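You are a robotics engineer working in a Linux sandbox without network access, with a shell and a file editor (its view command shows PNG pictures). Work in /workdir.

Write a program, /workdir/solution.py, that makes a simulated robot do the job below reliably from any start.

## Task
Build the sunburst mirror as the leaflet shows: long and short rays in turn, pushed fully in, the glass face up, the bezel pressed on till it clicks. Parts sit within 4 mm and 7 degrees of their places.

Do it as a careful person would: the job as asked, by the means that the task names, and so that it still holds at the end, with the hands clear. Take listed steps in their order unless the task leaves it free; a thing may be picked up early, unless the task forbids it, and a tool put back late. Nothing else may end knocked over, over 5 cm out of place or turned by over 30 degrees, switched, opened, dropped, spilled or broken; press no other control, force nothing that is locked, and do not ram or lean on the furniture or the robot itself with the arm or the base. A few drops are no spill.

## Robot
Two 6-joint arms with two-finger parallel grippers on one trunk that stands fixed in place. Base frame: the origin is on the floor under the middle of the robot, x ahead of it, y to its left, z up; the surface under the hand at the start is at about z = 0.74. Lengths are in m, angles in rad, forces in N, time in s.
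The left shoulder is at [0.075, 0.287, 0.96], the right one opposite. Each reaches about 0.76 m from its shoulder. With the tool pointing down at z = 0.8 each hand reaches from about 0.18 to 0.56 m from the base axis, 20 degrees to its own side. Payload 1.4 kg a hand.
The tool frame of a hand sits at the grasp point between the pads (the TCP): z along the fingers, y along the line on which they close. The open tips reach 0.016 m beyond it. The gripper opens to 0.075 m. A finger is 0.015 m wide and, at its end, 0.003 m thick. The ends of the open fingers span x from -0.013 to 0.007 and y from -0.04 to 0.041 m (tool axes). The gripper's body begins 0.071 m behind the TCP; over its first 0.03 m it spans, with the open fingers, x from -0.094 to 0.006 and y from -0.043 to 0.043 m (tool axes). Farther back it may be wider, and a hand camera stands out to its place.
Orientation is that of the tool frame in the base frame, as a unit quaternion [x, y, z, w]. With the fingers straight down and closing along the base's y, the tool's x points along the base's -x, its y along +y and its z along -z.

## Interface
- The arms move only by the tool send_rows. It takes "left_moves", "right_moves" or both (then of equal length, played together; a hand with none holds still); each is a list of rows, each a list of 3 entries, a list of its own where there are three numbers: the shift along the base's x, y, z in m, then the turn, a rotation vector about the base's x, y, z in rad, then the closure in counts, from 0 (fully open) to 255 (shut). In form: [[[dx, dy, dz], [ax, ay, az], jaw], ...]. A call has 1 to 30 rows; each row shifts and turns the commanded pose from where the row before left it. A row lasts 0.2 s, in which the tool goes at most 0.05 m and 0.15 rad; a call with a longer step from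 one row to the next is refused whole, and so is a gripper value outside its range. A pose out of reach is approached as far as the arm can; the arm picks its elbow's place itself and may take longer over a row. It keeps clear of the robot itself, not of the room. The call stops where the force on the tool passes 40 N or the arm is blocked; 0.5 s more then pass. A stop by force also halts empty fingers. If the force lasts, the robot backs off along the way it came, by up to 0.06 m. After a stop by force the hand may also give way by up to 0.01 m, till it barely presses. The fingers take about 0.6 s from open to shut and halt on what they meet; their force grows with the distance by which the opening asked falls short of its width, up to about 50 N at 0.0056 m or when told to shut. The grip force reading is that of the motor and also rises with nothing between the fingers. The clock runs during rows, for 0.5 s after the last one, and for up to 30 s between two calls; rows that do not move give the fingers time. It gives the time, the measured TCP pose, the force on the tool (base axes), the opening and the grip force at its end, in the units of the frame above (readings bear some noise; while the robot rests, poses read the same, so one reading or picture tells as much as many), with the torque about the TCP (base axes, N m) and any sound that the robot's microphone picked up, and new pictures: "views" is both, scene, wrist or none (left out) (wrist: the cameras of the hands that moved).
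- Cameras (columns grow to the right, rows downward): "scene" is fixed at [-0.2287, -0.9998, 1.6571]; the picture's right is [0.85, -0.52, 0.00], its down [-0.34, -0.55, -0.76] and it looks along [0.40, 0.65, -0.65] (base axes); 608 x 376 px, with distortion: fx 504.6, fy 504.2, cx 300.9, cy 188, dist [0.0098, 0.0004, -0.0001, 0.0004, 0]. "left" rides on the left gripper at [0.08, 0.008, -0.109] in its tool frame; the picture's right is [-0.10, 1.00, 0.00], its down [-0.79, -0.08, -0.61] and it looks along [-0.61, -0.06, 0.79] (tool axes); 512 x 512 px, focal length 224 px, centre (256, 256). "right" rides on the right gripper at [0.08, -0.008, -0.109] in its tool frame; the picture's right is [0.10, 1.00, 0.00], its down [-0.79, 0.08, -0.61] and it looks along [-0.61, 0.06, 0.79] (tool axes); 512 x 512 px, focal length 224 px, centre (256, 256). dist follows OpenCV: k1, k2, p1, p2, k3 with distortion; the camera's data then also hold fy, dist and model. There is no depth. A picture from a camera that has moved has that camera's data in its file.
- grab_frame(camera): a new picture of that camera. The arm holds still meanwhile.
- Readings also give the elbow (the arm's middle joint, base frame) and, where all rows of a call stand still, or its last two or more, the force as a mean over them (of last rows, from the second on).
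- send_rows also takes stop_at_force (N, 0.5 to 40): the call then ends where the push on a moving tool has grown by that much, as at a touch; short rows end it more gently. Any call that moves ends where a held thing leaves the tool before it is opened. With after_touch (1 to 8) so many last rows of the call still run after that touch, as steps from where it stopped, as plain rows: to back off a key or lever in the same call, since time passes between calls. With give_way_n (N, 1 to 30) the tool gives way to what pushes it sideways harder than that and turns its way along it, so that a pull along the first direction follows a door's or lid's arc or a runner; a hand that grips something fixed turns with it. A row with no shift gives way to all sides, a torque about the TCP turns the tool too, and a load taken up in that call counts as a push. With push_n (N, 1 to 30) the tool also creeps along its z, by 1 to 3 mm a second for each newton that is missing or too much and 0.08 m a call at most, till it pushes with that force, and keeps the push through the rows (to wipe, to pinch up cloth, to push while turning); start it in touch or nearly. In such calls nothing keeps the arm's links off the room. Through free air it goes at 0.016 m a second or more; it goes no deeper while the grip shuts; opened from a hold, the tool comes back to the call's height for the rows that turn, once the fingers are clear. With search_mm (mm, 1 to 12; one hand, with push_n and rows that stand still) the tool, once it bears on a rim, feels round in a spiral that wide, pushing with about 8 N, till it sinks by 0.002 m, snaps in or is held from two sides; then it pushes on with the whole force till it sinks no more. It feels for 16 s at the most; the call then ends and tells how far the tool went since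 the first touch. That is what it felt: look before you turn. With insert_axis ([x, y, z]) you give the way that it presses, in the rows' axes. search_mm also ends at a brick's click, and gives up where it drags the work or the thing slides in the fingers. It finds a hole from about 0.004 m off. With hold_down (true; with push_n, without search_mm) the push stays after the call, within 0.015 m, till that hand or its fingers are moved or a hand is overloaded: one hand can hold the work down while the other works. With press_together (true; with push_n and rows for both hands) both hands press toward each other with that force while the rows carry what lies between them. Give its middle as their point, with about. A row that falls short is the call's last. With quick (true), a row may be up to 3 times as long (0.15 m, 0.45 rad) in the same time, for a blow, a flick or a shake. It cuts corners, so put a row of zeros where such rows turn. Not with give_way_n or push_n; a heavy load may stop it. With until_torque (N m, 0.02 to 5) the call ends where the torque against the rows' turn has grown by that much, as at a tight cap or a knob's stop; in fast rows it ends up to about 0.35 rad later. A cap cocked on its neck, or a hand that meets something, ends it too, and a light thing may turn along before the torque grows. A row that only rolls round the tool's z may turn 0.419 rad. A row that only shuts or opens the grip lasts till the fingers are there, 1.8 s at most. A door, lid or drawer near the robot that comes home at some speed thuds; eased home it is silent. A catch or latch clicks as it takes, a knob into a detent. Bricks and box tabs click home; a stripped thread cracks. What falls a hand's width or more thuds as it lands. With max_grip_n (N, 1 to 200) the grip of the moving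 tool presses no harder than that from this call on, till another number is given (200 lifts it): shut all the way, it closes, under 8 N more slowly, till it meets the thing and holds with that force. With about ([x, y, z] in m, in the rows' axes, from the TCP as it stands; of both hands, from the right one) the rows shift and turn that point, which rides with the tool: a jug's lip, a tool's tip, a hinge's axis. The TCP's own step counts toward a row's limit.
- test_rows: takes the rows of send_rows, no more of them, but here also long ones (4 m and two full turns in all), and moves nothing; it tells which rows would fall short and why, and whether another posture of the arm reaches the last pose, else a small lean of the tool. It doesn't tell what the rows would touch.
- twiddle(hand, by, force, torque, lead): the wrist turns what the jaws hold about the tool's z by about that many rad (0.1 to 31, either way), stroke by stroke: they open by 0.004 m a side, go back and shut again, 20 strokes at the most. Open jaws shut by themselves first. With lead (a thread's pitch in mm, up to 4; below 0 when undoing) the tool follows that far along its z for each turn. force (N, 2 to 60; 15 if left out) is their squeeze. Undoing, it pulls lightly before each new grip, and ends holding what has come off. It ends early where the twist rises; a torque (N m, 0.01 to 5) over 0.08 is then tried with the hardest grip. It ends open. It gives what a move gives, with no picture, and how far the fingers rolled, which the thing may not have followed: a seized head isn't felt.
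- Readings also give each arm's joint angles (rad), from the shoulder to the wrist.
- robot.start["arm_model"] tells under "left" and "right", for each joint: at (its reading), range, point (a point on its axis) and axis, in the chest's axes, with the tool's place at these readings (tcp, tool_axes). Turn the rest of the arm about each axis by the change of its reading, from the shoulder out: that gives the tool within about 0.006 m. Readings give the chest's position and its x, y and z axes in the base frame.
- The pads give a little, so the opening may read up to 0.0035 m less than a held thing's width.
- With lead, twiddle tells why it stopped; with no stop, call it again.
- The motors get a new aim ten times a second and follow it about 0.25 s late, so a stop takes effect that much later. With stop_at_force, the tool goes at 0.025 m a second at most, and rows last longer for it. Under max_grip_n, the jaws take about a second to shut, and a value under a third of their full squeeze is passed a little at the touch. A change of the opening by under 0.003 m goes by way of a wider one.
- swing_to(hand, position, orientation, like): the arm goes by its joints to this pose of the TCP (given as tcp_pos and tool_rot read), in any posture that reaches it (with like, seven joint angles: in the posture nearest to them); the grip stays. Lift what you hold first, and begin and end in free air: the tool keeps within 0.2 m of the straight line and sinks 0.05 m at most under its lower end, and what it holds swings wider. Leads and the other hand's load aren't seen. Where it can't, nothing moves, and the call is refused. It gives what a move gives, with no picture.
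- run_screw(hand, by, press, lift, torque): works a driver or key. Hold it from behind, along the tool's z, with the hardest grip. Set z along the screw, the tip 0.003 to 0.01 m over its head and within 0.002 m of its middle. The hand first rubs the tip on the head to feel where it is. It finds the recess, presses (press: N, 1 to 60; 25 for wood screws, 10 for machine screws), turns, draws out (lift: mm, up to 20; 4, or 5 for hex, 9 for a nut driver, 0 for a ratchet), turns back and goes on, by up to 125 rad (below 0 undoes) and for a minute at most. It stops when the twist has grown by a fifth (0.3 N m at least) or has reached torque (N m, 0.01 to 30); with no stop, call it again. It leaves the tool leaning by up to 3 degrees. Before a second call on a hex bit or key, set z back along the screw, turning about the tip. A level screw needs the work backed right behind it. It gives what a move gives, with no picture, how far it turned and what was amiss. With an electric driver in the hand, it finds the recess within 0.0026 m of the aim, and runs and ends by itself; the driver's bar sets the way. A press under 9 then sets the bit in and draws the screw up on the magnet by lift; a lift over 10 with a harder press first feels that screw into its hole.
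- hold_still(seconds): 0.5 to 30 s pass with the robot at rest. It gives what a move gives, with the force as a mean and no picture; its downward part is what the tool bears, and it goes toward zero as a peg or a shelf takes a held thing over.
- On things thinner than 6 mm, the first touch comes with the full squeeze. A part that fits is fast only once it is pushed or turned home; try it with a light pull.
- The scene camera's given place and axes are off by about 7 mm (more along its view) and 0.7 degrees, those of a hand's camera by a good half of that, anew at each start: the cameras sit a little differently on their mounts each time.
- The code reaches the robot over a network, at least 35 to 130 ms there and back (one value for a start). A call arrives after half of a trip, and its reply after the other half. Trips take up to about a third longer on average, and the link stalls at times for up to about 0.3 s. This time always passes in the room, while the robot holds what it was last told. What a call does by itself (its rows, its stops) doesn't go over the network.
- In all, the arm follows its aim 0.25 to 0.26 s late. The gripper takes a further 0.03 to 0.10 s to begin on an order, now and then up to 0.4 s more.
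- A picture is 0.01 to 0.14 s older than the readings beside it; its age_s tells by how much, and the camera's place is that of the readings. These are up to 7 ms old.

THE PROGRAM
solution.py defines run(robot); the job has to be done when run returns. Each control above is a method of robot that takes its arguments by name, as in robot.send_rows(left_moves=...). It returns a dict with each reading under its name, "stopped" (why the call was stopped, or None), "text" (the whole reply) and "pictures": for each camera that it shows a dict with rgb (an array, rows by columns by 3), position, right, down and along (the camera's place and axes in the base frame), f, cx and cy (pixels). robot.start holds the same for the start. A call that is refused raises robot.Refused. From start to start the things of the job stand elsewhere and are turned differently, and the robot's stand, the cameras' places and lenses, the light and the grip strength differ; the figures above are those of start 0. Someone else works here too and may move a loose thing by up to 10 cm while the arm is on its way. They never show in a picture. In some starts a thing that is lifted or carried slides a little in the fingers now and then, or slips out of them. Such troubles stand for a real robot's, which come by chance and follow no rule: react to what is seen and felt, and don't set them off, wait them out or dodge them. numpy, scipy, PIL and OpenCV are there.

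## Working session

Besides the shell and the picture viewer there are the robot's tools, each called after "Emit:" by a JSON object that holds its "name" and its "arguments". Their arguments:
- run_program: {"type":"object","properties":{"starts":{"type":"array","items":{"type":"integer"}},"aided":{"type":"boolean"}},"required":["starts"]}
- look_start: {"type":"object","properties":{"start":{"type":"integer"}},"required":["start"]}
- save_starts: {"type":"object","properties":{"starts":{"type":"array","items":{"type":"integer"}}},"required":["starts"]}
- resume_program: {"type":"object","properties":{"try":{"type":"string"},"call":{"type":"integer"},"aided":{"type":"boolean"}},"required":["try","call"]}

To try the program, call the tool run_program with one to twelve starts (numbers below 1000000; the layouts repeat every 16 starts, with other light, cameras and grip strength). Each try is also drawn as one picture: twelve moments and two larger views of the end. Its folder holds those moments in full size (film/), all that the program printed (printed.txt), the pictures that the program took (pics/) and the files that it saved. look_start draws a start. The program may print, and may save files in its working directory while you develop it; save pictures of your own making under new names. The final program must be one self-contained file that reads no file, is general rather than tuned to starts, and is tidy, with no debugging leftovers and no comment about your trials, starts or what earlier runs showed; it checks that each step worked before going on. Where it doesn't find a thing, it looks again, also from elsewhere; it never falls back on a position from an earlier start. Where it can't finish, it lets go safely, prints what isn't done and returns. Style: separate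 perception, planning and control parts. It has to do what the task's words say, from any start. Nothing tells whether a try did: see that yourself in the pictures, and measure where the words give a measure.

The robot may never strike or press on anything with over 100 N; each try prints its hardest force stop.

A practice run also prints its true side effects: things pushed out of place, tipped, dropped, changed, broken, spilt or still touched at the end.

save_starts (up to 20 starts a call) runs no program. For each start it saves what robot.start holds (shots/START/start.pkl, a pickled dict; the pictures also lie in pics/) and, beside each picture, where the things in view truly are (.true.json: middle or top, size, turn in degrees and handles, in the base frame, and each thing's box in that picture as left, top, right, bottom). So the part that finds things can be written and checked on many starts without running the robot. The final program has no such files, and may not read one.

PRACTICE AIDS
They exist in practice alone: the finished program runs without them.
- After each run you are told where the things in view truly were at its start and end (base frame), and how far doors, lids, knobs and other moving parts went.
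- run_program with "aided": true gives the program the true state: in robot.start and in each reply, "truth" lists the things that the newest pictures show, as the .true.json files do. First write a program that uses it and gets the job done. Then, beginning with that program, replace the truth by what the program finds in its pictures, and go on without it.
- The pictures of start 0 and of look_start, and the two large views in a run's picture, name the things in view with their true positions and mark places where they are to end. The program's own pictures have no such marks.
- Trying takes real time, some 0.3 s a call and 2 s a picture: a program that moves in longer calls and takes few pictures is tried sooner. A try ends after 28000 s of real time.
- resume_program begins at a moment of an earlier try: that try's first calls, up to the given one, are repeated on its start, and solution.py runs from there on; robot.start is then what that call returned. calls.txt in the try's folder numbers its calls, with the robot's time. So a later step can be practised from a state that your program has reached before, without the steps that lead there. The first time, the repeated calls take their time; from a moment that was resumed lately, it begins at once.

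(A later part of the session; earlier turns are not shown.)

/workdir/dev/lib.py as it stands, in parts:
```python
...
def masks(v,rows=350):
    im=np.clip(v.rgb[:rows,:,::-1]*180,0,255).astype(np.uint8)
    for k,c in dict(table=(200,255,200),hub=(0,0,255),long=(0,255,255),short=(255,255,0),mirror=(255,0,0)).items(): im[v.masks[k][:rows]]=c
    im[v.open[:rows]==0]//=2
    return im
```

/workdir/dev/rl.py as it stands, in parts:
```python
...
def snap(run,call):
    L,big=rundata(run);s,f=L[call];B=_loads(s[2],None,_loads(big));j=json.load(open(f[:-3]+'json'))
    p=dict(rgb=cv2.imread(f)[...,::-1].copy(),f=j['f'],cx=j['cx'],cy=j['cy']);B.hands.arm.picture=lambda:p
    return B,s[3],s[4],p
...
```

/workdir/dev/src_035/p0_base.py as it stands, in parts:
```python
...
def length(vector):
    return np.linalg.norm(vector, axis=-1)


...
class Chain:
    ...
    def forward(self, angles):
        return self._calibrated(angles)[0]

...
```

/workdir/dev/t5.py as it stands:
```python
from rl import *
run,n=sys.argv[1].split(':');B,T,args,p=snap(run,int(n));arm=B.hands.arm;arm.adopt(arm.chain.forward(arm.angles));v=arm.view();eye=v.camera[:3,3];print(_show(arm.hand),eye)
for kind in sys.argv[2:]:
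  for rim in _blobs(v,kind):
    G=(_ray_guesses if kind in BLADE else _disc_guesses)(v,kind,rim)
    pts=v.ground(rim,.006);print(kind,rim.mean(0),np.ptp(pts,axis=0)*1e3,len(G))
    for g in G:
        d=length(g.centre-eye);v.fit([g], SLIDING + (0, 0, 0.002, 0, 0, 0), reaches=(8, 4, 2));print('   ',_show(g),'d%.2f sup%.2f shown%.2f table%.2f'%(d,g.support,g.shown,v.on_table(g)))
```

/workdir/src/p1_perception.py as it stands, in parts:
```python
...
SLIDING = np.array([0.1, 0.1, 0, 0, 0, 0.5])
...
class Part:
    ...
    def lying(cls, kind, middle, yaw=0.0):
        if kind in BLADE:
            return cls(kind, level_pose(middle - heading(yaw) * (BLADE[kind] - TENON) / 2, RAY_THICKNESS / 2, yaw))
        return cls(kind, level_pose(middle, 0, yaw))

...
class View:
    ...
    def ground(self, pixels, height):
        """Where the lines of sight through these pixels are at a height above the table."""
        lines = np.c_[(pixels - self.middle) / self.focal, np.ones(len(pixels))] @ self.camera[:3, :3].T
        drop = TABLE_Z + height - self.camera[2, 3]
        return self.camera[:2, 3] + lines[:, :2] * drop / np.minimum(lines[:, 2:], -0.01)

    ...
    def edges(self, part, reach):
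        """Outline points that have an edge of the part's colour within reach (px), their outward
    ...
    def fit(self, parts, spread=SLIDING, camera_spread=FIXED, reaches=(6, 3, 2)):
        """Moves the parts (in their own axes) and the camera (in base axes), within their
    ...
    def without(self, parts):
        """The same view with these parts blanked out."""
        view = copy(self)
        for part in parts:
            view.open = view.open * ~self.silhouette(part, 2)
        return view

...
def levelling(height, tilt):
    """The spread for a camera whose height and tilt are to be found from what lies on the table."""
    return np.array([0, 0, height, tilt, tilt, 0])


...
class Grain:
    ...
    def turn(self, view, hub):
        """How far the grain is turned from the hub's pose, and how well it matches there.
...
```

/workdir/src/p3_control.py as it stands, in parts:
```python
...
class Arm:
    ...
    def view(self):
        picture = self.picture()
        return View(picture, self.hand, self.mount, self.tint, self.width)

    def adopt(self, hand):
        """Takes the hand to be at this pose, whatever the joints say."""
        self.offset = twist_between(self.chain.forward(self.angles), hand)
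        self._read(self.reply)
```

View /workdir/dev/m.jpg

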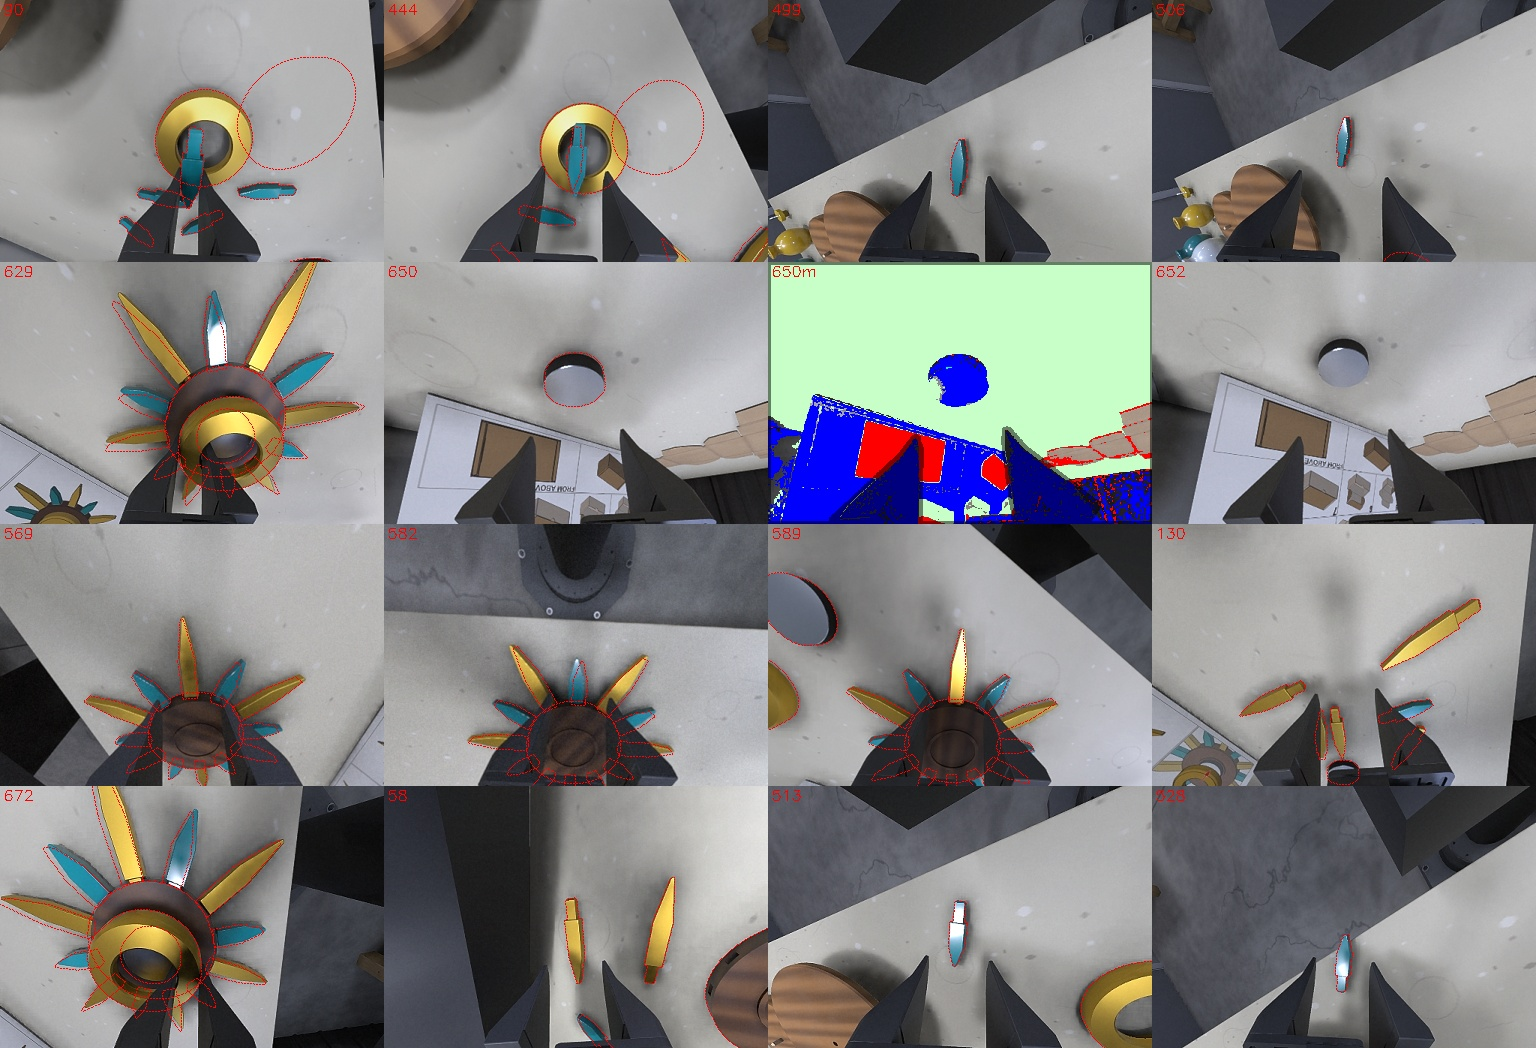

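```bash
cd /workdir; dev/l 036 77:96:128 76:584:592 | grep -v "let_go\|fit_ray"; grep -B8 "= False" runs/036_start77/log.txt | grep "look\|enter" | sed 's/  */ /g; s/ w1.* hubmove/ /; s/err.*sup/sup/; s/slid[^e]*//' | cut -d' ' -f2,4- | head -22
```

```text
== 77
99 look l z71.4 off(0.6 -0.3 -0.2) w74.5 n3 hubmove[3.1 0.3]/-1.1 err[5 -4]/-0.4
101 trim x1 [0.3 0.6 1.5] [-0.1 -0.1 0.1]
104 STOPPED stopped in row 5 (left hand): the held thing left the tool; the commanded pose is now the measured one
105 FAILURE the left arm stopped: stopped in row 5 (left hand): the held thing left the tool; the commanded pose is now the measur
109 look l z114.5 off(0.0 -0.2 -0.1) w75.0 n3 hubmove[5.8 -3.0]/0.4 err[6 -3]/-0.9
109 slide_hub -0.019 left
109 take hub@[529 27]/3 left c1.7 [0 0 20][-30 0 -24] ->[410 0]/2
111 look l z78.3 off(2.4 -0.3 -0.7) w75.0 n1 hubmove[-1.7 -0.7]/0.4 err[5 -4]/-0.5
113 trim x1 [-2.8 -1.2 -2.8] [-0.1 0.2 -0.1]
115 FAILURE the hub is not in the fingers as it should be w=0.0
119 look l z106.5 off(2.2 -0.3 -0.5) w75.0 n2 hubmove[28.7 -14.6]/-0.2 err[5 -5]/0.3
119 slide_hub -0.023 left
119 take hub@[556 11]/3 left c2.5 [0 0 20][ 0 0 -35] ->[410 0]/2
121 look l z71.4 off(1.6 -0.1 -0.6) w75.0 n0 hubmove[-0.6 -0.8]/-0.2 err[5 -5]/0.1
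122 trim x0 [-1.6 -1.5 -2.0] [-0.3 0.0 -0.1]
124 FAILURE the hub is not in the fingers as it should be w=0.0
128 look l z97.4 off(1.5 -0.0 -0.5) w74.5 n1 hubmove[34.5 -3.9]/1.0 err[6 -5]/0.1
128 slide_hub -0.037 left
128 take hub@[590 7]/4 left c3.3 [0 0 20][-15 0 -35] ->[410 0]/2
== 76
586 look r z69.8 off(-5.4 -0.2 -0.0) w75.1 n0 hubmove[0.5 -3.2]/-0.5 err[0 -2]/0.3
589 trim x2 [-0.3 1.8 1.3] [-0.1 -0.1 0.3]
591 FAILURE the hub is not in the fingers as it should be w=0.0
395 look r z3.9 off(-2.3 -0.2 0.1) [0.2 -0.2]/0.1 sup0.87 end[3.8 -2.1 -5.2][-1.4 -1.0 -0.5] gap24.8/T25.2 heldz6.4/T6 tilt1
399 look r z11.6 off(-1.9 -0.3 0.1) [-0.2 0.2]/0.2 sup0.85 end[5.1 1.0 2.0][-1.6 -1.8 -0.8] gap26.1/T25.7 heldz14.1/T14 tilt2
403 look r z12.1 off(-1.8 -0.3 0.1) [0.4 0.0]/-0.2 sup0.87 end[3.6 0.5 3.3][-1.3 -0.6 0.3] gap24.6/T24.8 heldz14.7/T15 tilt1
408 look r z10.8 off(-2.1 -0.4 0.2) [-1.1 1.6]/0.3 sup0.84 end[-0.7 -1.1 1.3][-2.0 -1.6 -0.2] gap20.3/T19.4 heldz13.3/T13 tilt2
410 look r z11.1 off(-3.0 -0.5 0.2) [-4.5 7.5]/0.1 sup0.83 end[-0.7 -1.3 2.2][-2.3 -0.7 -0.6] gap20.3/T20.7 heldz13.7/T14 tilt2
509 look r z0.8 off(-2.0 -0.1 0.1) [0.7 -0.5]/-0.2 sup0.93 end[14.4 -6.5 -4.7][-0.1 1.8 0.3] gap35.3/T34.6 heldz5.1/T6 tilt1
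509 enter_socket short@[456 -100]/-61 3 -0.001
511 look r z5.3 off(-2.0 -0.1 0.1) [-1.2 0.8]/0.4 sup0.83 end[3.5 -0.8 -1.0][-1.2 -0.8 0.1] gap24.5/T23.5 heldz10.5/T11 tilt2
513 look r z7.9 off(-2.8 -0.1 0.1) [-0.5 2.6]/0.5 sup0.84 end[0.4 -0.5 1.8][-1.3 -0.5 -0.4] gap21.4/T20.4 heldz13.1/T14 tilt2
515 look r z12.0 off(-2.6 -0.1 0.1) [-4.3 7.2]/0.6 sup0.84 end[0.9 -0.3 6.1][-1.3 -0.2 0.2] gap21.9/T20.9 heldz17.2/T18 tilt2
517 look r z6.8 off(-2.3 -0.1 0.1) [1.7 -1.1]/-0.2 sup0.84 end[6.0 -1.1 0.3][-0.9 -1.1 -0.1] gap27.0/T26.3 heldz12.0/T12 tilt2
521 look r z8.0 off(-2.2 -0.2 0.1) [-1.3 0.4]/0.2 sup0.84 end[4.8 -0.7 1.7][-1.0 -0.8 -0.1] gap25.8/T25.4 heldz13.2/T13 tilt2
525 look r z8.9 off(-2.4 -0.2 0.1) [0.8 0.0]/-0.0 sup0.83 end[3.2 -1.1 2.8][-1.0 -0.4 0.1] gap24.2/T23.2 heldz14.1/T14 tilt2
530 look r z7.9 off(-2.7 -0.2 0.1) [-2.1 1.5]/-0.1 sup0.80 end[-1.4 0.1 0.5][-1.6 -2.4 -0.5] gap19.6/T19.6 heldz13.0/T13 tilt4
532 look r z8.1 off(-4.3 -0.2 0.1) [-3.4 7.1]/-0.2 sup0.82 end[-2.3 0.0 1.5][-1.8 -1.2 -0.6] gap18.7/T17.8 heldz13.2/T15 tilt3
539 look r z7.4 off(-2.0 -0.1 0.1) [-1.8 0.3]/-0.0 sup0.79 end[2.2 0.0 1.0][-1.3 -0.5 0.2] gap23.2/T22.7 heldz12.3/T13 tilt2
543 look r z7.8 off(-1.9 -0.1 0.1) [1.4 -0.2]/-0.1 sup0.80 end[2.4 -3.7 1.4][-1.9 -0.4 0.3] gap23.4/T23.0 heldz12.7/T13 tilt3
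547 look r z7.6 off(-2.3 -0.1 0.1) [-0.6 -0.0]/0.0 sup0.79 end[4.9 -1.3 -0.0][-1.8 -2.4 -0.1] gap25.9/T25.3 heldz12.4/T13 tilt4
552 look r z8.5 off(-3.1 -0.1 0.1) [-1.1 2.5]/0.2 sup0.77 end[0.5 -1.1 1.4][-2.2 -1.5 -1.5] gap21.5/T20.3 heldz13.3/T14 tilt4
554 look r z8.7 off(-3.5 -0.1 0.1) [-4.8 8.0]/0.1 sup0.78 end[0.5 -1.1 2.2][-2.4 -0.7 -1.7] gap21.5/T20.3 heldz13.6/T14 tilt4
556 look r z2.4 off(-2.6 -0.1 0.1) [0.8 -0.6]/-0.2 sup0.81 end[3.0 -5.2 -4.0][-1.5 -0.6 0.2] gap24.0/T22.5 heldz7.4/T8 tilt3
560 look r z8.1 off(-2.3 -0.1 0.1) [-1.2 0.1]/0.2 sup0.80 end[4.8 -0.8 1.1][-1.5 -1.4 -0.5] gap25.8/T24.4 heldz13.0/T13 tilt3
```

```bash
cd /workdir/dev; cat > t6.py <<'E'
from rl import *
def prep(run,n):
    B,T,args,p=snap(run,n);arm=B.hands.arm
    if not args[0] or args[0][0]: arm.adopt(arm.chain.forward(arm.angles))
    return B,arm.view()
for run,n in(('036_start75',629),('036_start79',672)):
    B,v=prep(run,n);sc=B.scene;v=v.without([B.hands.arm.held]);hub=Part.lying('hub',sc.hub.xy,sc.hub.yaw)
    v.fit([hub],SLIDING,reaches=(24,12,6));c=v.without(sc.fitted.values());c.fit([hub],SLIDING,levelling(.002,.002))
    sp=c.edges(hub,3)[0][:,:2]-hub.xy;sp/=length(sp)[:,None]
    print(run,(hub.xy-sc.hub.xy)*1e3,hub.support,hub.shown,len(sp),np.linalg.eigvalsh(sp.T@sp)/len(sp),sc.grain.turn(c,hub))
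# plate corner
A=[];b=[]
for run,n,px in(('036_start75',499,(927-768,84)),('036_start75',506,(1330-1152,70)),('036_start78',513,(908-768,829-786))):
    B,v=prep(run,n);px=np.array([px])/.75
    print(v.camera[:3,3]*1e3,[v.ground(px,h)[0]*1e3 for h in(.10,.115,.135)])
B,v=prep('036_start76',650);sm=cv2.GaussianBlur(v.rgb,(0,0),.7);c=np.log(sm[...,2]/sm[...,0]);print(c[165,195:260:4],v.light[165,195:260:4],np.percentile(c[v.masks['table']&(v.open>0)],[1,10,50,90,99]))
E
python3 t6.py; python3 t5.py 036_start76:650 mirror | grep sup;  python3 t5.py 036_start76:652 mirror | grep sup; python3 t5.py 036_start76:656 mirror | grep sup
```

```text
036_start75 [ 0.21 -0.21] 0.6652170480794716 0.1440329218106996 30 [0.34 0.66] (np.float64(0.020765294040495874), np.float64(0.8097270389523556))
036_start79 [-2.03  0.49] 0.5855496542360759 0.1511627906976744 35 [0.35 0.65] (np.float64(0.02985982417560873), np.float64(0.4974626692708847))
[ 231.12 -351.83  925.31] [array([ 190.56, -407.53]), array([ 197.69, -397.73]), array([ 207.2 , -384.67])]
[ 253.36 -337.21  967.09] [array([ 189.56, -412.96]), array([ 197.09, -404.02]), array([ 207.13, -392.1 ])]
[ 221.01 -371.59  928.86] [array([ 174.3 , -416.64]), array([ 182.18, -409.04]), array([ 192.7, -398.9])]
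[-0.03 -0.03 -0.02 -0.03 -0.01  0.03  0.04  0.05  0.06  0.08  0.09  0.11  0.12  0.11  0.12  0.12  0.12] [0.82 0.78 0.74 0.65 0.63 0.69 0.71 0.74 0.75 0.77 0.79 0.81 0.82 0.81 0.82 0.81 0.8 ] [-0.04 -0.02  0.    0.03  0.05]
    mirror@[809 378]/0 d0.37 sup0.32 shown0.42 table0.37
    mirror@[570 536]/0 d0.19 sup0.62 shown1.00 table1.00
    mirror@[1128 387]/0 d0.67 sup0.18 shown1.00 table0.05
    mirror@[768 355]/0 d0.35 sup0.37 shown0.40 table0.15
    mirror@[570 538]/0 d0.23 sup0.64 shown1.00 table1.00
    mirror@[779 376]/0 d0.50 sup0.42 shown0.60 table0.26
    mirror@[580 539]/0 d0.38 sup0.32 shown1.00 table0.91
    mirror@[247 490]/0 d0.28 sup0.26 shown0.44 table0.28
```

```bash
cd /workdir; wc -l src/*.py; cat src/p0_base.py src/p1_perception.py
```

```text
  169 src/p0_base.py
  677 src/p1_perception.py
  302 src/p2_planning.py
  152 src/p3_control.py
  514 src/p4_job.py
 1814 total
"""Builds the sunburst mirror: six long rays, six short rays, the glass, the bezel."""
from contextlib import suppress
from copy import copy
from dataclasses import dataclass
from itertools import product

import cv2
import numpy as np
from scipy import ndimage
from scipy.optimize import least_squares
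from scipy.spatial.transform import Rotation

# ======================================================================================
# Geometry of the parts and of the robot
# ======================================================================================
# Poses are 4 x 4 matrices in the base frame. The frame of a hand lies between the ends of
# its fingers: x points away from the hand's camera and z points up the fingers.
# The frame of a ray lies at the middle of its shoulder, with x towards its point.
# The frame of a round part lies at the middle of its underside.

TABLE_Z = 0.74
SIDES = {"left": 1, "right": -1}
NAMES = {"hub": "hub", "long": "long ray", "short": "short ray", "mirror": "mirror", "bezel": "bezel"}

HUB_RADIUS, HUB_TOP = 0.064, 0.022
SOCKETS, SOCKET_Z, SOCKET_WIDTH = 12, 0.011, 0.011
SOCKET_STEP = 2 * np.pi / SOCKETS
BLADE = {"long": 0.0783, "short": 0.0501}
TENON, RAY_WIDTH, RAY_THICKNESS = 0.021, 0.0164, 0.012
MIRROR_RADIUS, MIRROR_TOP = 0.029, 0.014
BEZEL_RADIUS, BEZEL_BORE, BEZEL_TOP = 0.047, 0.024, 0.025

# Sections through a finger: z, least x, greatest x, thickness.
FINGER = np.array([(0.0, -0.0053, 0.0068, 0.0027), (0.0285, -0.007, 0.0272, 0.0065), (0.08, -0.0095, 0.064, 0.0245)])
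FULL_OPENING = 0.075
ROW_SECONDS = 0.2


class Failure(Exception):
    """A step did not work."""


def pose(position=(0, 0, 0), turn=(0, 0, 0)):
    """The pose with this position and rotation vector."""
    matrix = np.eye(4)
    matrix[:3, :3] = cv2.Rodrigues(np.asarray(turn, float))[0]
    matrix[:3, 3] = position
    return matrix


def level_pose(xy, height, yaw):
    """The upright pose at a height above the table."""
    return pose((xy[0], xy[1], TABLE_Z + height), (0, 0, yaw))


def inverse(matrix):
    return np.linalg.inv(matrix)


def transform(matrix, points):
    shift = matrix[:3, 3] if matrix.ndim == 2 else matrix[..., None, :3, 3]
    return np.asarray(points) @ np.swapaxes(matrix[..., :3, :3], -1, -2) + shift


def raised(matrix, height):
    return pose((0, 0, height)) @ matrix


def twist_between(start, end):
    """Shift and rotation vector, in base axes, that lead from one pose to another."""
    turn = Rotation.from_matrix(end[..., :3, :3] @ np.swapaxes(start[..., :3, :3], -1, -2))
    return np.concatenate([end[..., :3, 3] - start[..., :3, 3], turn.as_rotvec()], axis=-1)


def twisted(start, twist):
    end = pose(turn=twist[3:]) @ start
    end[:3, 3] = start[:3, 3] + twist[:3]
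    return end


def yaw_of(matrix):
    return np.arctan2(matrix[1, 0] - matrix[0, 1], matrix[0, 0] + matrix[1, 1])


def heading(angle):
    return np.array([np.cos(angle), np.sin(angle)])


def wrap(angle, period=2 * np.pi):
    return (angle + period / 2) % period - period / 2


def length(vector):
    return np.linalg.norm(vector, axis=-1)


HAND_IN_TOOL = pose((0.001, 0, 0.016), (0, np.pi, 0))
WRIST_IN_HAND = np.array([0.045, 0.0, 0.0])


class Chain:
    """The kinematics of one arm, with the errors that calibration finds in its joints."""

    JOINTS = [0, 1, 3, 4, 5, 6]
    MARGINS = np.array([0.1, 0.1, 0.62, 0.09, 0.1, 0.08])
    WORTH = np.array([1, 1, 0.4, 1, 1, 1])  # of the room to a limit: a nearly straight elbow adds little reach
    # An offset for each joint, the sag of three of them, and a shift of the whole arm.
    ERROR_SPREAD = np.array([0.012, 0.02, 0.02, 0.04, 0.03, 0.04, 0.015, 0.015, 0.015, 0.012, 0.004, 0.005])

    def __init__(self, start, side):
        model = start["arm_model"][side]
        chest, chest_axes = np.array(start["chest position"]), np.array(start["chest axes"])
        self.sign = SIDES[side]
        self.zero = np.array(model["at"])[self.JOINTS]
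        self.low, self.high = np.array(model["range"])[self.JOINTS].T
        self.points = np.array(model["point"])[self.JOINTS] @ chest_axes + chest
        axes = np.array(model["axis"])[self.JOINTS] @ chest_axes
        self.axes = axes / length(axes)[:, None]
        self.skews = np.cross(np.eye(3), self.axes[:, None])
        tool_turn = Rotation.from_matrix((np.array(model["tool_axes"]) @ chest_axes).T)
        self.hand = pose(model["tcp"] @ chest_axes + chest, tool_turn.as_rotvec()) @ HAND_IN_TOOL
        self.shoulder = self.points[0, :2]
        self.errors = np.zeros(len(self.ERROR_SPREAD))

    def nominal(self, angles):
        """Hand pose and Jacobian of the faultless arm, for one or many sets of angles."""
        change = (angles - self.zero)[..., None, None]
        turns = np.eye(3) + np.sin(change) * self.skews + (1 - np.cos(change)) * (self.skews @ self.skews)
        steps = np.zeros(angles.shape + (4, 4))
        steps[..., :3, :3], steps[..., 3, 3] = turns, 1
        steps[..., :3, 3] = self.points - (turns @ self.points[..., None])[..., 0]
        for joint in range(1, 6):
            steps[..., joint, :, :] = steps[..., joint - 1, :, :] @ steps[..., joint, :, :]
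        hand = steps[..., 5, :, :] @ self.hand
        axes = (steps[..., :3, :3] @ self.axes[..., None])[..., 0]
        points = (steps[..., :3, :3] @ self.points[..., None])[..., 0] + steps[..., :3, 3]
        columns = np.concatenate([np.cross(axes, hand[..., None, :3, 3] - points), axes], axis=-1)
        return hand, np.swapaxes(columns, -1, -2)

    def _calibrated(self, angles):
        links = angles + self.errors[:6]
        links[..., 1:4] += self.errors[6:9] * np.sin(np.cumsum(angles[..., 1:4], axis=-1))
        hand, jacobian = self.nominal(links)
        hand[..., :3, 3] += self.errors[9:]
        return hand, jacobian

    def forward(self, angles):
        return self._calibrated(angles)[0]

    def jacobian(self, angles):
        return self._calibrated(angles)[1]

    def solve(self, hands):
        """Motor angles for one or many hand poses, and the room (rad) left to the limits."""
        wrist = hands[..., :2, 3] + hands[..., :2, :3] @ (WRIST_IN_HAND + (0, 0, 0.18)) - self.shoulder
        azimuth = np.arctan2(wrist[..., 1], wrist[..., 0])
        yaw = np.arctan2(-hands[..., 0, 1], hands[..., 1, 1])
        angles = np.zeros(azimuth.shape + (6,)) + (0, 0.7, 1.6, 0.85, np.pi / 2, 0)
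        angles[..., 0], angles[..., 5] = -self.sign * azimuth, self.sign * wrap(yaw - azimuth)
        for _ in range(16):
            reached, jacobian = self._calibrated(angles)
            miss = twist_between(reached, hands)
            if np.abs(miss).max() < 1e-5:
                break
            across = np.swapaxes(jacobian, -1, -2)
            step = np.linalg.solve(across @ jacobian + 1e-5 * np.eye(6), across @ miss[..., None])[..., 0]
            angles = angles + step / np.maximum(1, np.abs(step).max(axis=-1, keepdims=True) / 0.4)
        room = np.minimum(angles - self.low - self.MARGINS, self.high - np.minimum(self.MARGINS, 0.1) - angles)
        return angles, np.where(np.abs(miss).max(axis=-1) < 1e-3, (room * self.WORTH).min(axis=-1), -1.0)


# ======================================================================================
# Perception
# ======================================================================================

def _tapered(*sections):
    """A convex solid along x, from sections (x, half width, half height)."""
    return np.array([(x, a * y, b * z) for x, y, z in sections for a in (1, -1) for b in (1, -1)])


def _turned(*rings):
    """A convex solid about z, from rings (radius, z)."""
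    return np.array([(*radius * heading(angle), z) for radius, z in rings for angle in np.arange(90) * np.pi / 45])


def _blade(kind):
    side, top = RAY_WIDTH / 2, RAY_THICKNESS / 2 - 0.0002
    return _tapered((0.0004, side, top), (0.55 * BLADE[kind], side, top), (BLADE[kind], 0.0012, top))


def finger_solids(opening):
    return [np.array([(x, sign * (opening / 2 + 0.0003 + y), z) for z, near, far, thickness in pair
                      for x in (near, far) for y in (0, thickness)])
            for sign in (1, -1) for pair in (FINGER[:2], FINGER[1:])]


TENON_SOLID = _tapered((0.0004, 0.005, 0.004), (0.002 - TENON, 0.005, 0.004), (-TENON, 0.003, 0.002))
SOLIDS = {
    "long": [_blade("long"), TENON_SOLID],
    "short": [_blade("short"), TENON_SOLID],
    "hub": [_turned((HUB_RADIUS, 0), (HUB_RADIUS, HUB_TOP))],
    "mirror": [_turned((MIRROR_RADIUS, 0), (MIRROR_RADIUS, MIRROR_TOP))],
    "bezel": [_turned((BEZEL_RADIUS, 0), (BEZEL_RADIUS, 0.021), (BEZEL_BORE, BEZEL_TOP))],
}
ON_EDGE = {kind: [transform(pose((0, 0, (RAY_WIDTH - RAY_THICKNESS) / 2), (np.pi / 2, 0, 0)), solid) for solid in SOLIDS[kind]]
           for kind in BLADE}

# How far a fit may move a pose: shift along and turn about x, y and z.
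FIXED = np.zeros(6)
SLIDING = np.array([0.1, 0.1, 0, 0, 0, 0.5])
SLIPPING = np.array([0.005, 0.002, 0.0005, 0.005, 0.02, 0.03])
BLUR_SPREAD = 0.3  # px by which a camera may show the thin rays fatter or leaner


@dataclass(eq=False)
class Part:
    kind: str
    pose: np.ndarray
    solids: list = None
    shown: float = 0.0  # share of its outline that was in plain view in the last fit
    support: float = 0.0  # share of that which lay on an edge of its colour

    def __post_init__(self):
        self.solids = self.solids or SOLIDS[self.kind]

    @classmethod
    def lying(cls, kind, middle, yaw=0.0):
        if kind in BLADE:
            return cls(kind, level_pose(middle - heading(yaw) * (BLADE[kind] - TENON) / 2, RAY_THICKNESS / 2, yaw))
        return cls(kind, level_pose(middle, 0, yaw))

    @property
    def centre(self):
        return transform(self.pose, ((BLADE[self.kind] - TENON) / 2 if self.kind in BLADE else 0, 0, 0))

    @property
    def xy(self):
        return self.centre[:2]

    @property
    def yaw(self):
        return yaw_of(self.pose)

    @property
    def point(self):
        return transform(self.pose, (BLADE[self.kind], 0, 0))

    def coincides(self, other):
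        return self.kind == other.kind and length(self.xy - other.xy) < 0.022

    def footprint(self, poses=None):
        """Discs (x, y, height of the top, radius) that cover the part, here or at other poses."""
        poses = self.pose if poses is None else poses
        if self.kind in BLADE:
            spine = np.linspace(0.005 - TENON, BLADE[self.kind] - 0.005, 10)
            tops, radius = np.array([(x, 0, RAY_THICKNESS / 2) for x in spine]), RAY_WIDTH / 2
        else:
            radius, _, top = self.solids[0].max(axis=0)
            tops = np.array([(0, 0, top)])
        discs = transform(poses, tops)
        return np.concatenate([discs, np.full(discs.shape[:-1] + (1,), radius)], axis=-1)


def sample(image, pixels):
    """Interpolated values of a picture at pixel positions."""
    grid = np.atleast_3d(pixels).astype(np.float32) if pixels.ndim == 3 else pixels[None].astype(np.float32)
    values = cv2.remap(image, grid, None, cv2.INTER_LINEAR, borderMode=cv2.BORDER_CONSTANT)
    return values if pixels.ndim == 3 else values[0]


def table_tint(pictures):
    """The colour of the table, which fills most of the bright half of these pictures."""
    pixels = np.concatenate([picture["rgb"][:230:3, ::3].reshape(-1, 3) for picture in pictures]) + 4.0
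    bright = pixels[pixels[:, 1] > np.median(pixels[:, 1])]
    return np.median(bright / bright[:, 1:2], axis=0).astype(np.float32)


class View:
    """One picture of a hand's camera, sorted by colour. `mount` is the camera's pose in the hand."""

    def __init__(self, picture, hand, mount, tint, opening):
        self.camera, self.mount, self.focal = hand @ mount, mount, picture["f"]
        self.middle = np.array([picture["cx"], picture["cy"]]) - 0.5
        self.rgb = (picture["rgb"].astype(np.float32) + 4) / tint
        self.open = np.zeros(self.rgb.shape[:2], np.float32)
        self.open[3:345, 3:-3] = 1
        self.open[self.silhouette(Part("fingers", hand, finger_solids(opening)), 3)] = 0
        self._sort_colours()

    def _sort_colours(self):
        smooth = cv2.GaussianBlur(self.rgb, (0, 0), 0.7)
        red, blue = np.log(smooth[..., 0] / smooth[..., 1]), np.log(smooth[..., 2] / smooth[..., 1])
        plain = (np.abs(red) < 0.06) & (np.abs(blue) < 0.07)
        exposure, brightest = np.percentile(smooth[..., 1][plain & (self.open > 0)], (75, 96))
        self.rgb /= exposure
        self.light = smooth[..., 1] / exposure
        glare = (self.light > min(1.05 * brightest / exposure, 1.22)) | ((self.light > 0.8) & (blue - red > 0.2))
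        blaze = self.light > min(1.1 * brightest / exposure, 1.35)
        gold, teal = (ndimage.binary_dilation(ndimage.binary_dilation(paint, iterations=8, mask=glare), iterations=90, mask=blaze)
                      for paint in ((blue < -0.22) & (red + blue < -0.18), (red < -0.24) & (blue < 0.4)))
        gold, teal = gold | (blaze & ~teal), teal | (blaze & ~gold)
        sheen = (red > 0.015) & (red + 0.6 * blue > 0.09) & (self.light > 0.33)
        self.masks = {
            "table": plain & (self.light > 0.4), "long": gold, "bezel": gold, "short": teal,
            "hub": ((red > 0.08) | sheen) & (self.light < 0.78) & ~gold,
            "mirror": ((blue - red > 0.09) | ((self.light < 0.3) & (red < 0.04)) | (self.light > 1.22)) & (red > -0.24) & ~gold,
            "fingers": self.rgb.mean(axis=2) < 0.45,
        }

    @property
    def hand(self):
        return self.camera @ inverse(self.mount)

    def project(self, points):
        local = (points - self.camera[:3, 3]) @ self.camera[:3, :3]
        return local[..., :2] / np.maximum(local[..., 2:], 0.01) * self.focal + self.middle

    def ground(self, pixels, height):
        """Where the lines of sight through these pixels are at a height above the table."""
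        lines = np.c_[(pixels - self.middle) / self.focal, np.ones(len(pixels))] @ self.camera[:3, :3].T
        drop = TABLE_Z + height - self.camera[2, 3]
        return self.camera[:2, 3] + lines[:, :2] * drop / np.minimum(lines[:, 2:], -0.01)

    def silhouette(self, part, margin=0):
        image = np.zeros(self.open.shape, np.uint8)
        for solid in part.solids:
            hull = cv2.convexHull(np.rint(self.project(transform(part.pose, solid))).astype(np.int32))
            cv2.fillConvexPoly(image, hull, 1)
            cv2.polylines(image, [hull], True, 1, 2 * margin + 1)
        return image > 0

    def outline(self, part):
        """Points along the part's outline, with the outward direction in the picture at each."""
        points, normals, hulls = [], [], []
        for solid in part.solids:
            corners = transform(part.pose, solid)
            corners = corners[cv2.convexHull(self.project(corners).astype(np.float32), returnPoints=False)[:, 0]]
< truncated lines 345-562 >
..._[0.012:0.025:0.002, 0.039:0.0615:0.001]

    def __init__(self):
        self.stripes = np.zeros((len(self.RADII), len(HUB_ANGLES)))
        self.seen = np.zeros_like(self.stripes)

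    @staticmethod
    def _tones(view, pixels):
        return np.log(np.maximum(sample(view.rgb, pixels) @ (1, 0, -0.5), 0.02))

    def _read(self, view, hub):
        pixels = _round_the_hub(view, hub, self.RADII, HUB_TOP)
        tones = self._tones(view, pixels)
        woods = sample(view.masks["hub"] * view.open, pixels)
        stripes, seen = [], []
        for radius, tone, wood in zip(self.RADII, tones, woods):
            width = 0.002 / radius / HUB_ANGLES[1]
            seen.append(ndimage.gaussian_filter1d(wood, 1.5 * width, mode="wrap") > 0.97)
            stripes.append(np.clip(width * ndimage.gaussian_filter1d(tone, width, order=1, mode="wrap"), -0.15, 0.15))
        return np.array(stripes) * seen, np.array(seen, float)

    @staticmethod
    def axis(view, hub):
        """The direction of the stripes, from the hub's x."""
        grid = np.stack(np.mgrid[-0.06:0.06:0.001, -0.06:0.06:0.001], axis=-1)
        pixels = view.project(transform(hub.pose, np.dstack([grid, np.full(grid.shape[:2], HUB_TOP)])))
        wood = ndimage.binary_erosion((sample(view.masks["hub"] * view.open, pixels) > 0.9) & (length(grid) < 0.06), iterations=3)
        along, across = (ndimage.gaussian_filter(Grain._tones(view, pixels), 1.5, order) for order in ((1, 0), (0, 1)))
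        slopes = (along + 1j * across)[wood & (np.abs(length(grid) - 0.032) > 0.008)]
        return np.angle(-np.sum(slopes ** 2 / (np.abs(slopes) + 1e-9))) / 2

    def learn(self, view, hub):
        stripes, seen = self._read(view, hub)
        self.stripes += stripes
        self.seen += seen

    def turn(self, view, hub):
        """How far the grain is turned from the hub's pose, and how well it matches there.
        The stripes look much alike, so a large turn has to match all the better."""
        def matched(now, known):
            return np.fft.irfft(np.sum(np.fft.rfft(now) * np.fft.rfft(known).conj(), axis=0))

        stripes, seen = self._read(view, hub)
        known = self.stripes / np.maximum(self.seen, 1)
        strength = (matched(stripes ** 2, self.seen > 0) + 0.3) * (matched(seen, known ** 2) + 0.3)
        turn, likeness = _peak(matched(stripes, known) / np.sqrt(strength) - np.clip(np.abs(wrap(HUB_ANGLES)) - 0.1, 0, 0.25))
        return wrap(turn), likeness


def calibrate(shots):
    """Finds the errors of the arms with which all pictures agree on where the parts lie.
    Each shot is (chain, joint angles, levelled view, parts found in it)."""
    chains = list({id(chain): chain for chain, *_ in shots}.values())
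    shots = [shot for shot in shots if shot[3]]
    parts = [part for *_, found in shots for part in found]
    in_camera = [transform(inverse(view.camera), [part.centre for part in found]) for *_, view, found in shots]
    alike = np.triu([[a.kind == b.kind and abs(wrap(a.yaw - b.yaw, np.pi)) < 0.35 for a in parts] for b in parts], 1)
    doubt = 0.001 + 0.02 * length(np.concatenate(in_camera)) ** 2
    scatter = np.array([0.003, 0.002, 0.002, 0.004, 0.004, 0.002])
    split = len(chains) * len(Chain.ERROR_SPREAD)

    def places(values):
        for chain, errors in zip(chains, values[:split].reshape(len(chains), -1)):
            chain.errors = errors * Chain.ERROR_SPREAD
        spots, stretches = [], []
        for (chain, angles, view, found), points, slack in zip(shots, in_camera, values[split:].reshape(-1, 6)):
            camera = chain.forward(angles + slack * scatter) @ view.mount
            lines = points @ camera[:3, :3].T
            stretch = ([part.centre[2] for part in found] - camera[2, 3]) / np.minimum(lines[:, 2], -0.02)
            spots.append(camera[:2, 3] + lines[:, :2] * stretch[:, None])
            stretches.append(stretch - 1)
        return np.concatenate(spots), np.concatenate(stretches)

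    def misfit(values):
        spots, stretches = places(values)
        gaps = (spots[first] - spots[second]) / np.hypot(doubt[first], doubt[second])[:, None]
        return np.r_[np.arcsinh(gaps.ravel()), np.arcsinh(stretches / 0.015), values]

    values, spots = np.zeros(split + 6 * len(shots)), np.array([part.xy for part in parts])
    for gate in (0.05, 0.025, 0.015):
        first, second = np.nonzero(alike & (length(spots[:, None] - spots) < gate))
        values = least_squares(misfit, values, max_nfev=15).x
        spots = places(values)[0]
    for part, spot in zip(parts, spots):
        part.pose = pose((*(spot - part.xy), 0)) @ part.pose
    for (chain, angles, view, _), slack in zip(shots, values[split:].reshape(-1, 6)):
        view.camera = chain.forward(angles + slack * scatter) @ view.mount


class FreeSpace:
    """A map of where the table was seen to be free: at its surface, and up to OVERHEAD above it."""

    CELL, OVERHEAD = 0.005, 0.055
    LEAFLET_LEAN, LEAFLET_DEPTH = 0.4, 0.12

    def __init__(self):
        self.cells = np.stack(np.mgrid[0:0.9:self.CELL, -0.85:0.85:self.CELL], axis=-1)
        self.free = np.zeros((2,) + self.cells.shape[:2], bool)
        self.front = self.back = self.distances = None

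    def add(self, view, parts):
        bare = view.bare(parts)
        near = length(self.cells - view.camera[:2, 3]) < 1.8 * (view.camera[2, 3] - TABLE_Z)
        for free, height in zip(self.free, (0, self.OVERHEAD)):
            points = np.dstack([self.cells, np.full(near.shape, TABLE_Z + height)])
            free |= near & (sample(bare, view.project(points)) > 0.5)
        self.front = self.cells[np.argmax(self.free[0].sum(axis=1) > 20), 0, 0]
        farthest = (self.free[0] * self.cells[..., 0]).max(axis=0)
        self.back = np.percentile(farthest[np.abs(self.cells[0, :, 1]) < 0.5], 35)
        off_table = self.cells[..., 0] < self.front + 0.06
        surface, overhead = (ndimage.binary_closing(free | off_table, iterations=2) | off_table for free in self.free)
        self.distances = [self.CELL * (ndimage.distance_transform_edt(free) - ndimage.distance_transform_edt(~free))
                          for free in (surface, surface & overhead)]

    def clearance(self, xy, overhead=False):
        """The distance from each place to the nearest thing that is no part of the job."""
        index = np.moveaxis((xy - self.cells[0, 0]) / self.CELL, -1, 0)
        return ndimage.map_coordinates(self.distances[overhead], index, order=1, mode="nearest")

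    def before_wall(self, points):
        """How far each point stays before the wall and the leaflets that lean on it."""
        return self.back + np.minimum(self.LEAFLET_LEAN * (points[..., 2] - TABLE_Z), self.LEAFLET_DEPTH) - points[..., 0]


def socket_in_hub(number):
    return pose(turn=(0, 0, number * SOCKET_STEP)) @ pose((HUB_RADIUS, 0, SOCKET_Z))


def ray_kind(socket):
    return "short" if socket % 2 else "long"


class Scene:
    """What is known of the parts: the hub, what is fitted to it, and what still lies loose.
    A fitted part is filed under its place: the number of a socket, "mirror" or "bezel"."""

    COUNTS = {"hub": 1, "long": 6, "short": 6, "mirror": 1, "bezel": 1}
    DROOP = 0.03  # rad by which a ray hangs in its socket

    def __init__(self):
        self.hub, self.grain, self.space = None, Grain(), FreeSpace()
        self.loose, self.fitted, self.hub_lost = [], {}, False

    def assembly(self):
        return [self.hub, *self.fitted.values()] if self.hub else []

    def parts(self):
        return self.loose + self.assembly()

    def missing(self):
        kinds = [part.kind for part in self.parts()]
        return self.hub_lost + sum(max(count - kinds.count(kind), 0) for kind, count in self.COUNTS.items())

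    def socket(self, number):
        return self.hub.pose @ socket_in_hub(number)

    def gap(self, ray, number):
        """How far a ray's shoulder stands off a socket."""
        return (inverse(self.socket(number)) @ ray.pose)[0, 3]

    def rays(self):
        """The numbers of the sockets that are filled."""
        return [number for number in range(SOCKETS) if number in self.fitted]

    def _seated(self, number, gap):
        """A ray as it hangs in a socket, where only its blade shows."""
        kind = ray_kind(number)
        return Part(kind, self.socket(number) @ pose((gap, 0, 0), (0, self.DROOP, 0)), SOLIDS[kind][:1])

    def attach(self, part, place):
        self.loose = [other for other in self.loose if other is not part]
        if part.kind in BLADE:
            self.fitted[place] = self._seated(place, max(self.gap(part, place), 0))
        else:
            self.fitted[place] = Part(part.kind, level_pose(self.hub.xy, HUB_TOP, part.yaw))

    def detach(self, part):
        if part not in self.loose:
            self.fitted = {place: other for place, other in self.fitted.items() if other is not part}
            self.loose.append(part)

    def place_hub(self, new):
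        change = new @ inverse(self.hub.pose)
        for part in self.fitted.values():
            part.pose = change @ part.pose
        self.hub.pose = new

    def note(self, found, close):
        """Enters a part that was seen. Only a close look overrules what is known."""
        known = list(filter(found.coincides, self.parts()))
        if known:
            part = min(known, key=lambda part: length(part.xy - found.xy))
            if close and part in self.loose:
                part.pose = found.pose if part.kind in BLADE else level_pose(found.xy, 0, part.yaw)
                part.solids = found.solids
            return part
        if found.kind == "hub":
            self.hub = self.hub or found
        elif self._may_be_loose(found):
            self.loose.append(found)
        return found

    def _may_be_loose(self, found):
        """Whether a part seen on the table can be other than one that is fitted."""
        if sum(part.kind == found.kind for part in self.fitted.values()) == self.COUNTS[found.kind]:
            return False
        discs = found.footprint()
        return not self.fitted or np.min(length(discs[:, :2] - self.hub.xy) - discs[:, 3]) > HUB_RADIUS - 0.011

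    def doubt(self, part):
        """Counts a part as missing until it is seen again."""
        self.hub_lost |= part in self.assembly()[:1]
        self.loose = [other for other in self.loose if other is not part]

    def _follow_hub(self, view, camera_spread):
        """Finds the hub near its last place, or else anywhere in the picture."""
        elsewhere = [guess.xy for rim in _blobs(view, "hub") for guess in _disc_guesses(view, "hub", rim)]
        for xy in [self.hub.xy] + elsewhere:
            hub = Part.lying("hub", xy, self.hub.yaw)
            if length(hub.centre - view.camera[:3, 3]) > 0.42:
                continue
            view.fit([hub], SLIDING, reaches=(24, 12, 6))
            stayed = length(hub.xy - self.hub.xy) < 0.015
            clear = view.without(self.fitted.values() if stayed else [])
            clear.fit([hub], SLIDING, camera_spread)
            if hub.support > 0.4 and _well_rounded(clear, hub):
                turn, likeness = self.grain.turn(clear, hub)
                if likeness > 0.5 or stayed and hub.support > 0.6:
                    trust = 3 * np.clip((likeness - 0.45) / 0.3, 0, 1.3) ** 2
                    self.place_hub(hub.pose @ pose(turn=(0, 0, turn * (trust > 0))))
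                    clear.open = view.open
                    turns = self._turns_of_rays(clear.without([hub]))
                    self.place_hub(self.hub.pose @ pose(turn=(0, 0, sum(turns) / (len(turns) + trust + 0.1))))
                    return True
        return False

    def _turns_of_rays(self, view):
        """How far the hub is turned from its pose, by each fitted ray that shows large and clear."""
        turns = []
        for number in self.rays():
            socket = self.socket(number)
            ray = self._seated(number, self.gap(self.fitted[number], number))
            view.fit([ray], np.array([0.001, 0.005, 0.0003, 0, 0.005, 0.03]), reaches=(12, 6, 3, 2))
            turn = transform(inverse(socket) @ ray.pose, (-TENON / 2, 0, 0))[1] / (HUB_RADIUS - TENON / 2)
            if len(view.edges(ray, 3)[0]) > 60 and ray.support > 0.6 and abs(turn) < 0.12:
                turns.append(turn)
        return turns

    def _follow_loose(self, view, found, held):
        """Finds again the known parts that are near but touch or hide behind something."""
        followed = []
        for part in self.loose:
            if part is held or length(part.centre - view.camera[:3, 3]) > 0.26 or any(map(part.coincides, found)):
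                continue
            guess = copy(part)
            clear = view.without(other for other in self.parts() if other is not part and length(other.xy - part.xy) < 0.12)
            clear.fit([guess], SLIDING, reaches=(12, 6, 3, 2))
            if guess.shown > 0.5 and guess.support > 0.75 and length(guess.xy - part.xy) < 0.012:
                followed.append(guess)
        return followed

    def observe(self, view, camera_spread, held=None):
        """Levels the view, brings the parts that it shows up to date and returns them."""
        clear = view.without([held] if held else [])
        seen = self.assembly() if self.hub and self._follow_hub(clear, camera_spread) else []
        clear = clear.without(self.fitted.values())
        found = find_parts(clear, 0.55, [kind for kind in SOLIDS if kind != "hub" or not self.hub])
        hubs = [Part("hub", self.hub.pose)] if seen else []
        clear.fit(found + hubs, SLIDING, camera_spread)
        view.camera = clear.camera
        for hub in hubs:
            self.place_hub(hub.pose)
            self.hub_lost = False
        found = [part for part in found if part.support > 0.7]
        found += self._follow_loose(clear, found, held)
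        seen += [self.note(part, length(part.centre - view.camera[:3, 3]) < 0.3) for part in found]
        self.loose = [part for part in self.loose if part in seen or not clear.lacks(part)]
        return seen

    def measure_rays(self, view):
        """The gaps of the fitted rays that are in plain view, by socket. Sockets seen to be empty are freed."""
        gaps, view = {}, view.without(part for part in self.assembly() if part.kind not in BLADE)
        for number in self.rays():
            guesses = [self._seated(number, gap) for gap in (0, 0.008, 0.016)]
            for guess in guesses:
                view.fit([guess], np.array([0.01, 0.0003, 0, 0, 0, 0.03]))
            ray = max(guesses, key=lambda guess: guess.support)
            if ray.shown > 0.6 and ray.support > 0.6 and sample(view.open, view.project(ray.point[None]))[0] > 0.9:
                self.fitted[number].pose, gaps[number] = ray.pose, self.gap(ray, number)
            elif view.lacks(self._seated(number, 0.025)):
                del self.fitted[number]
        return gaps
```

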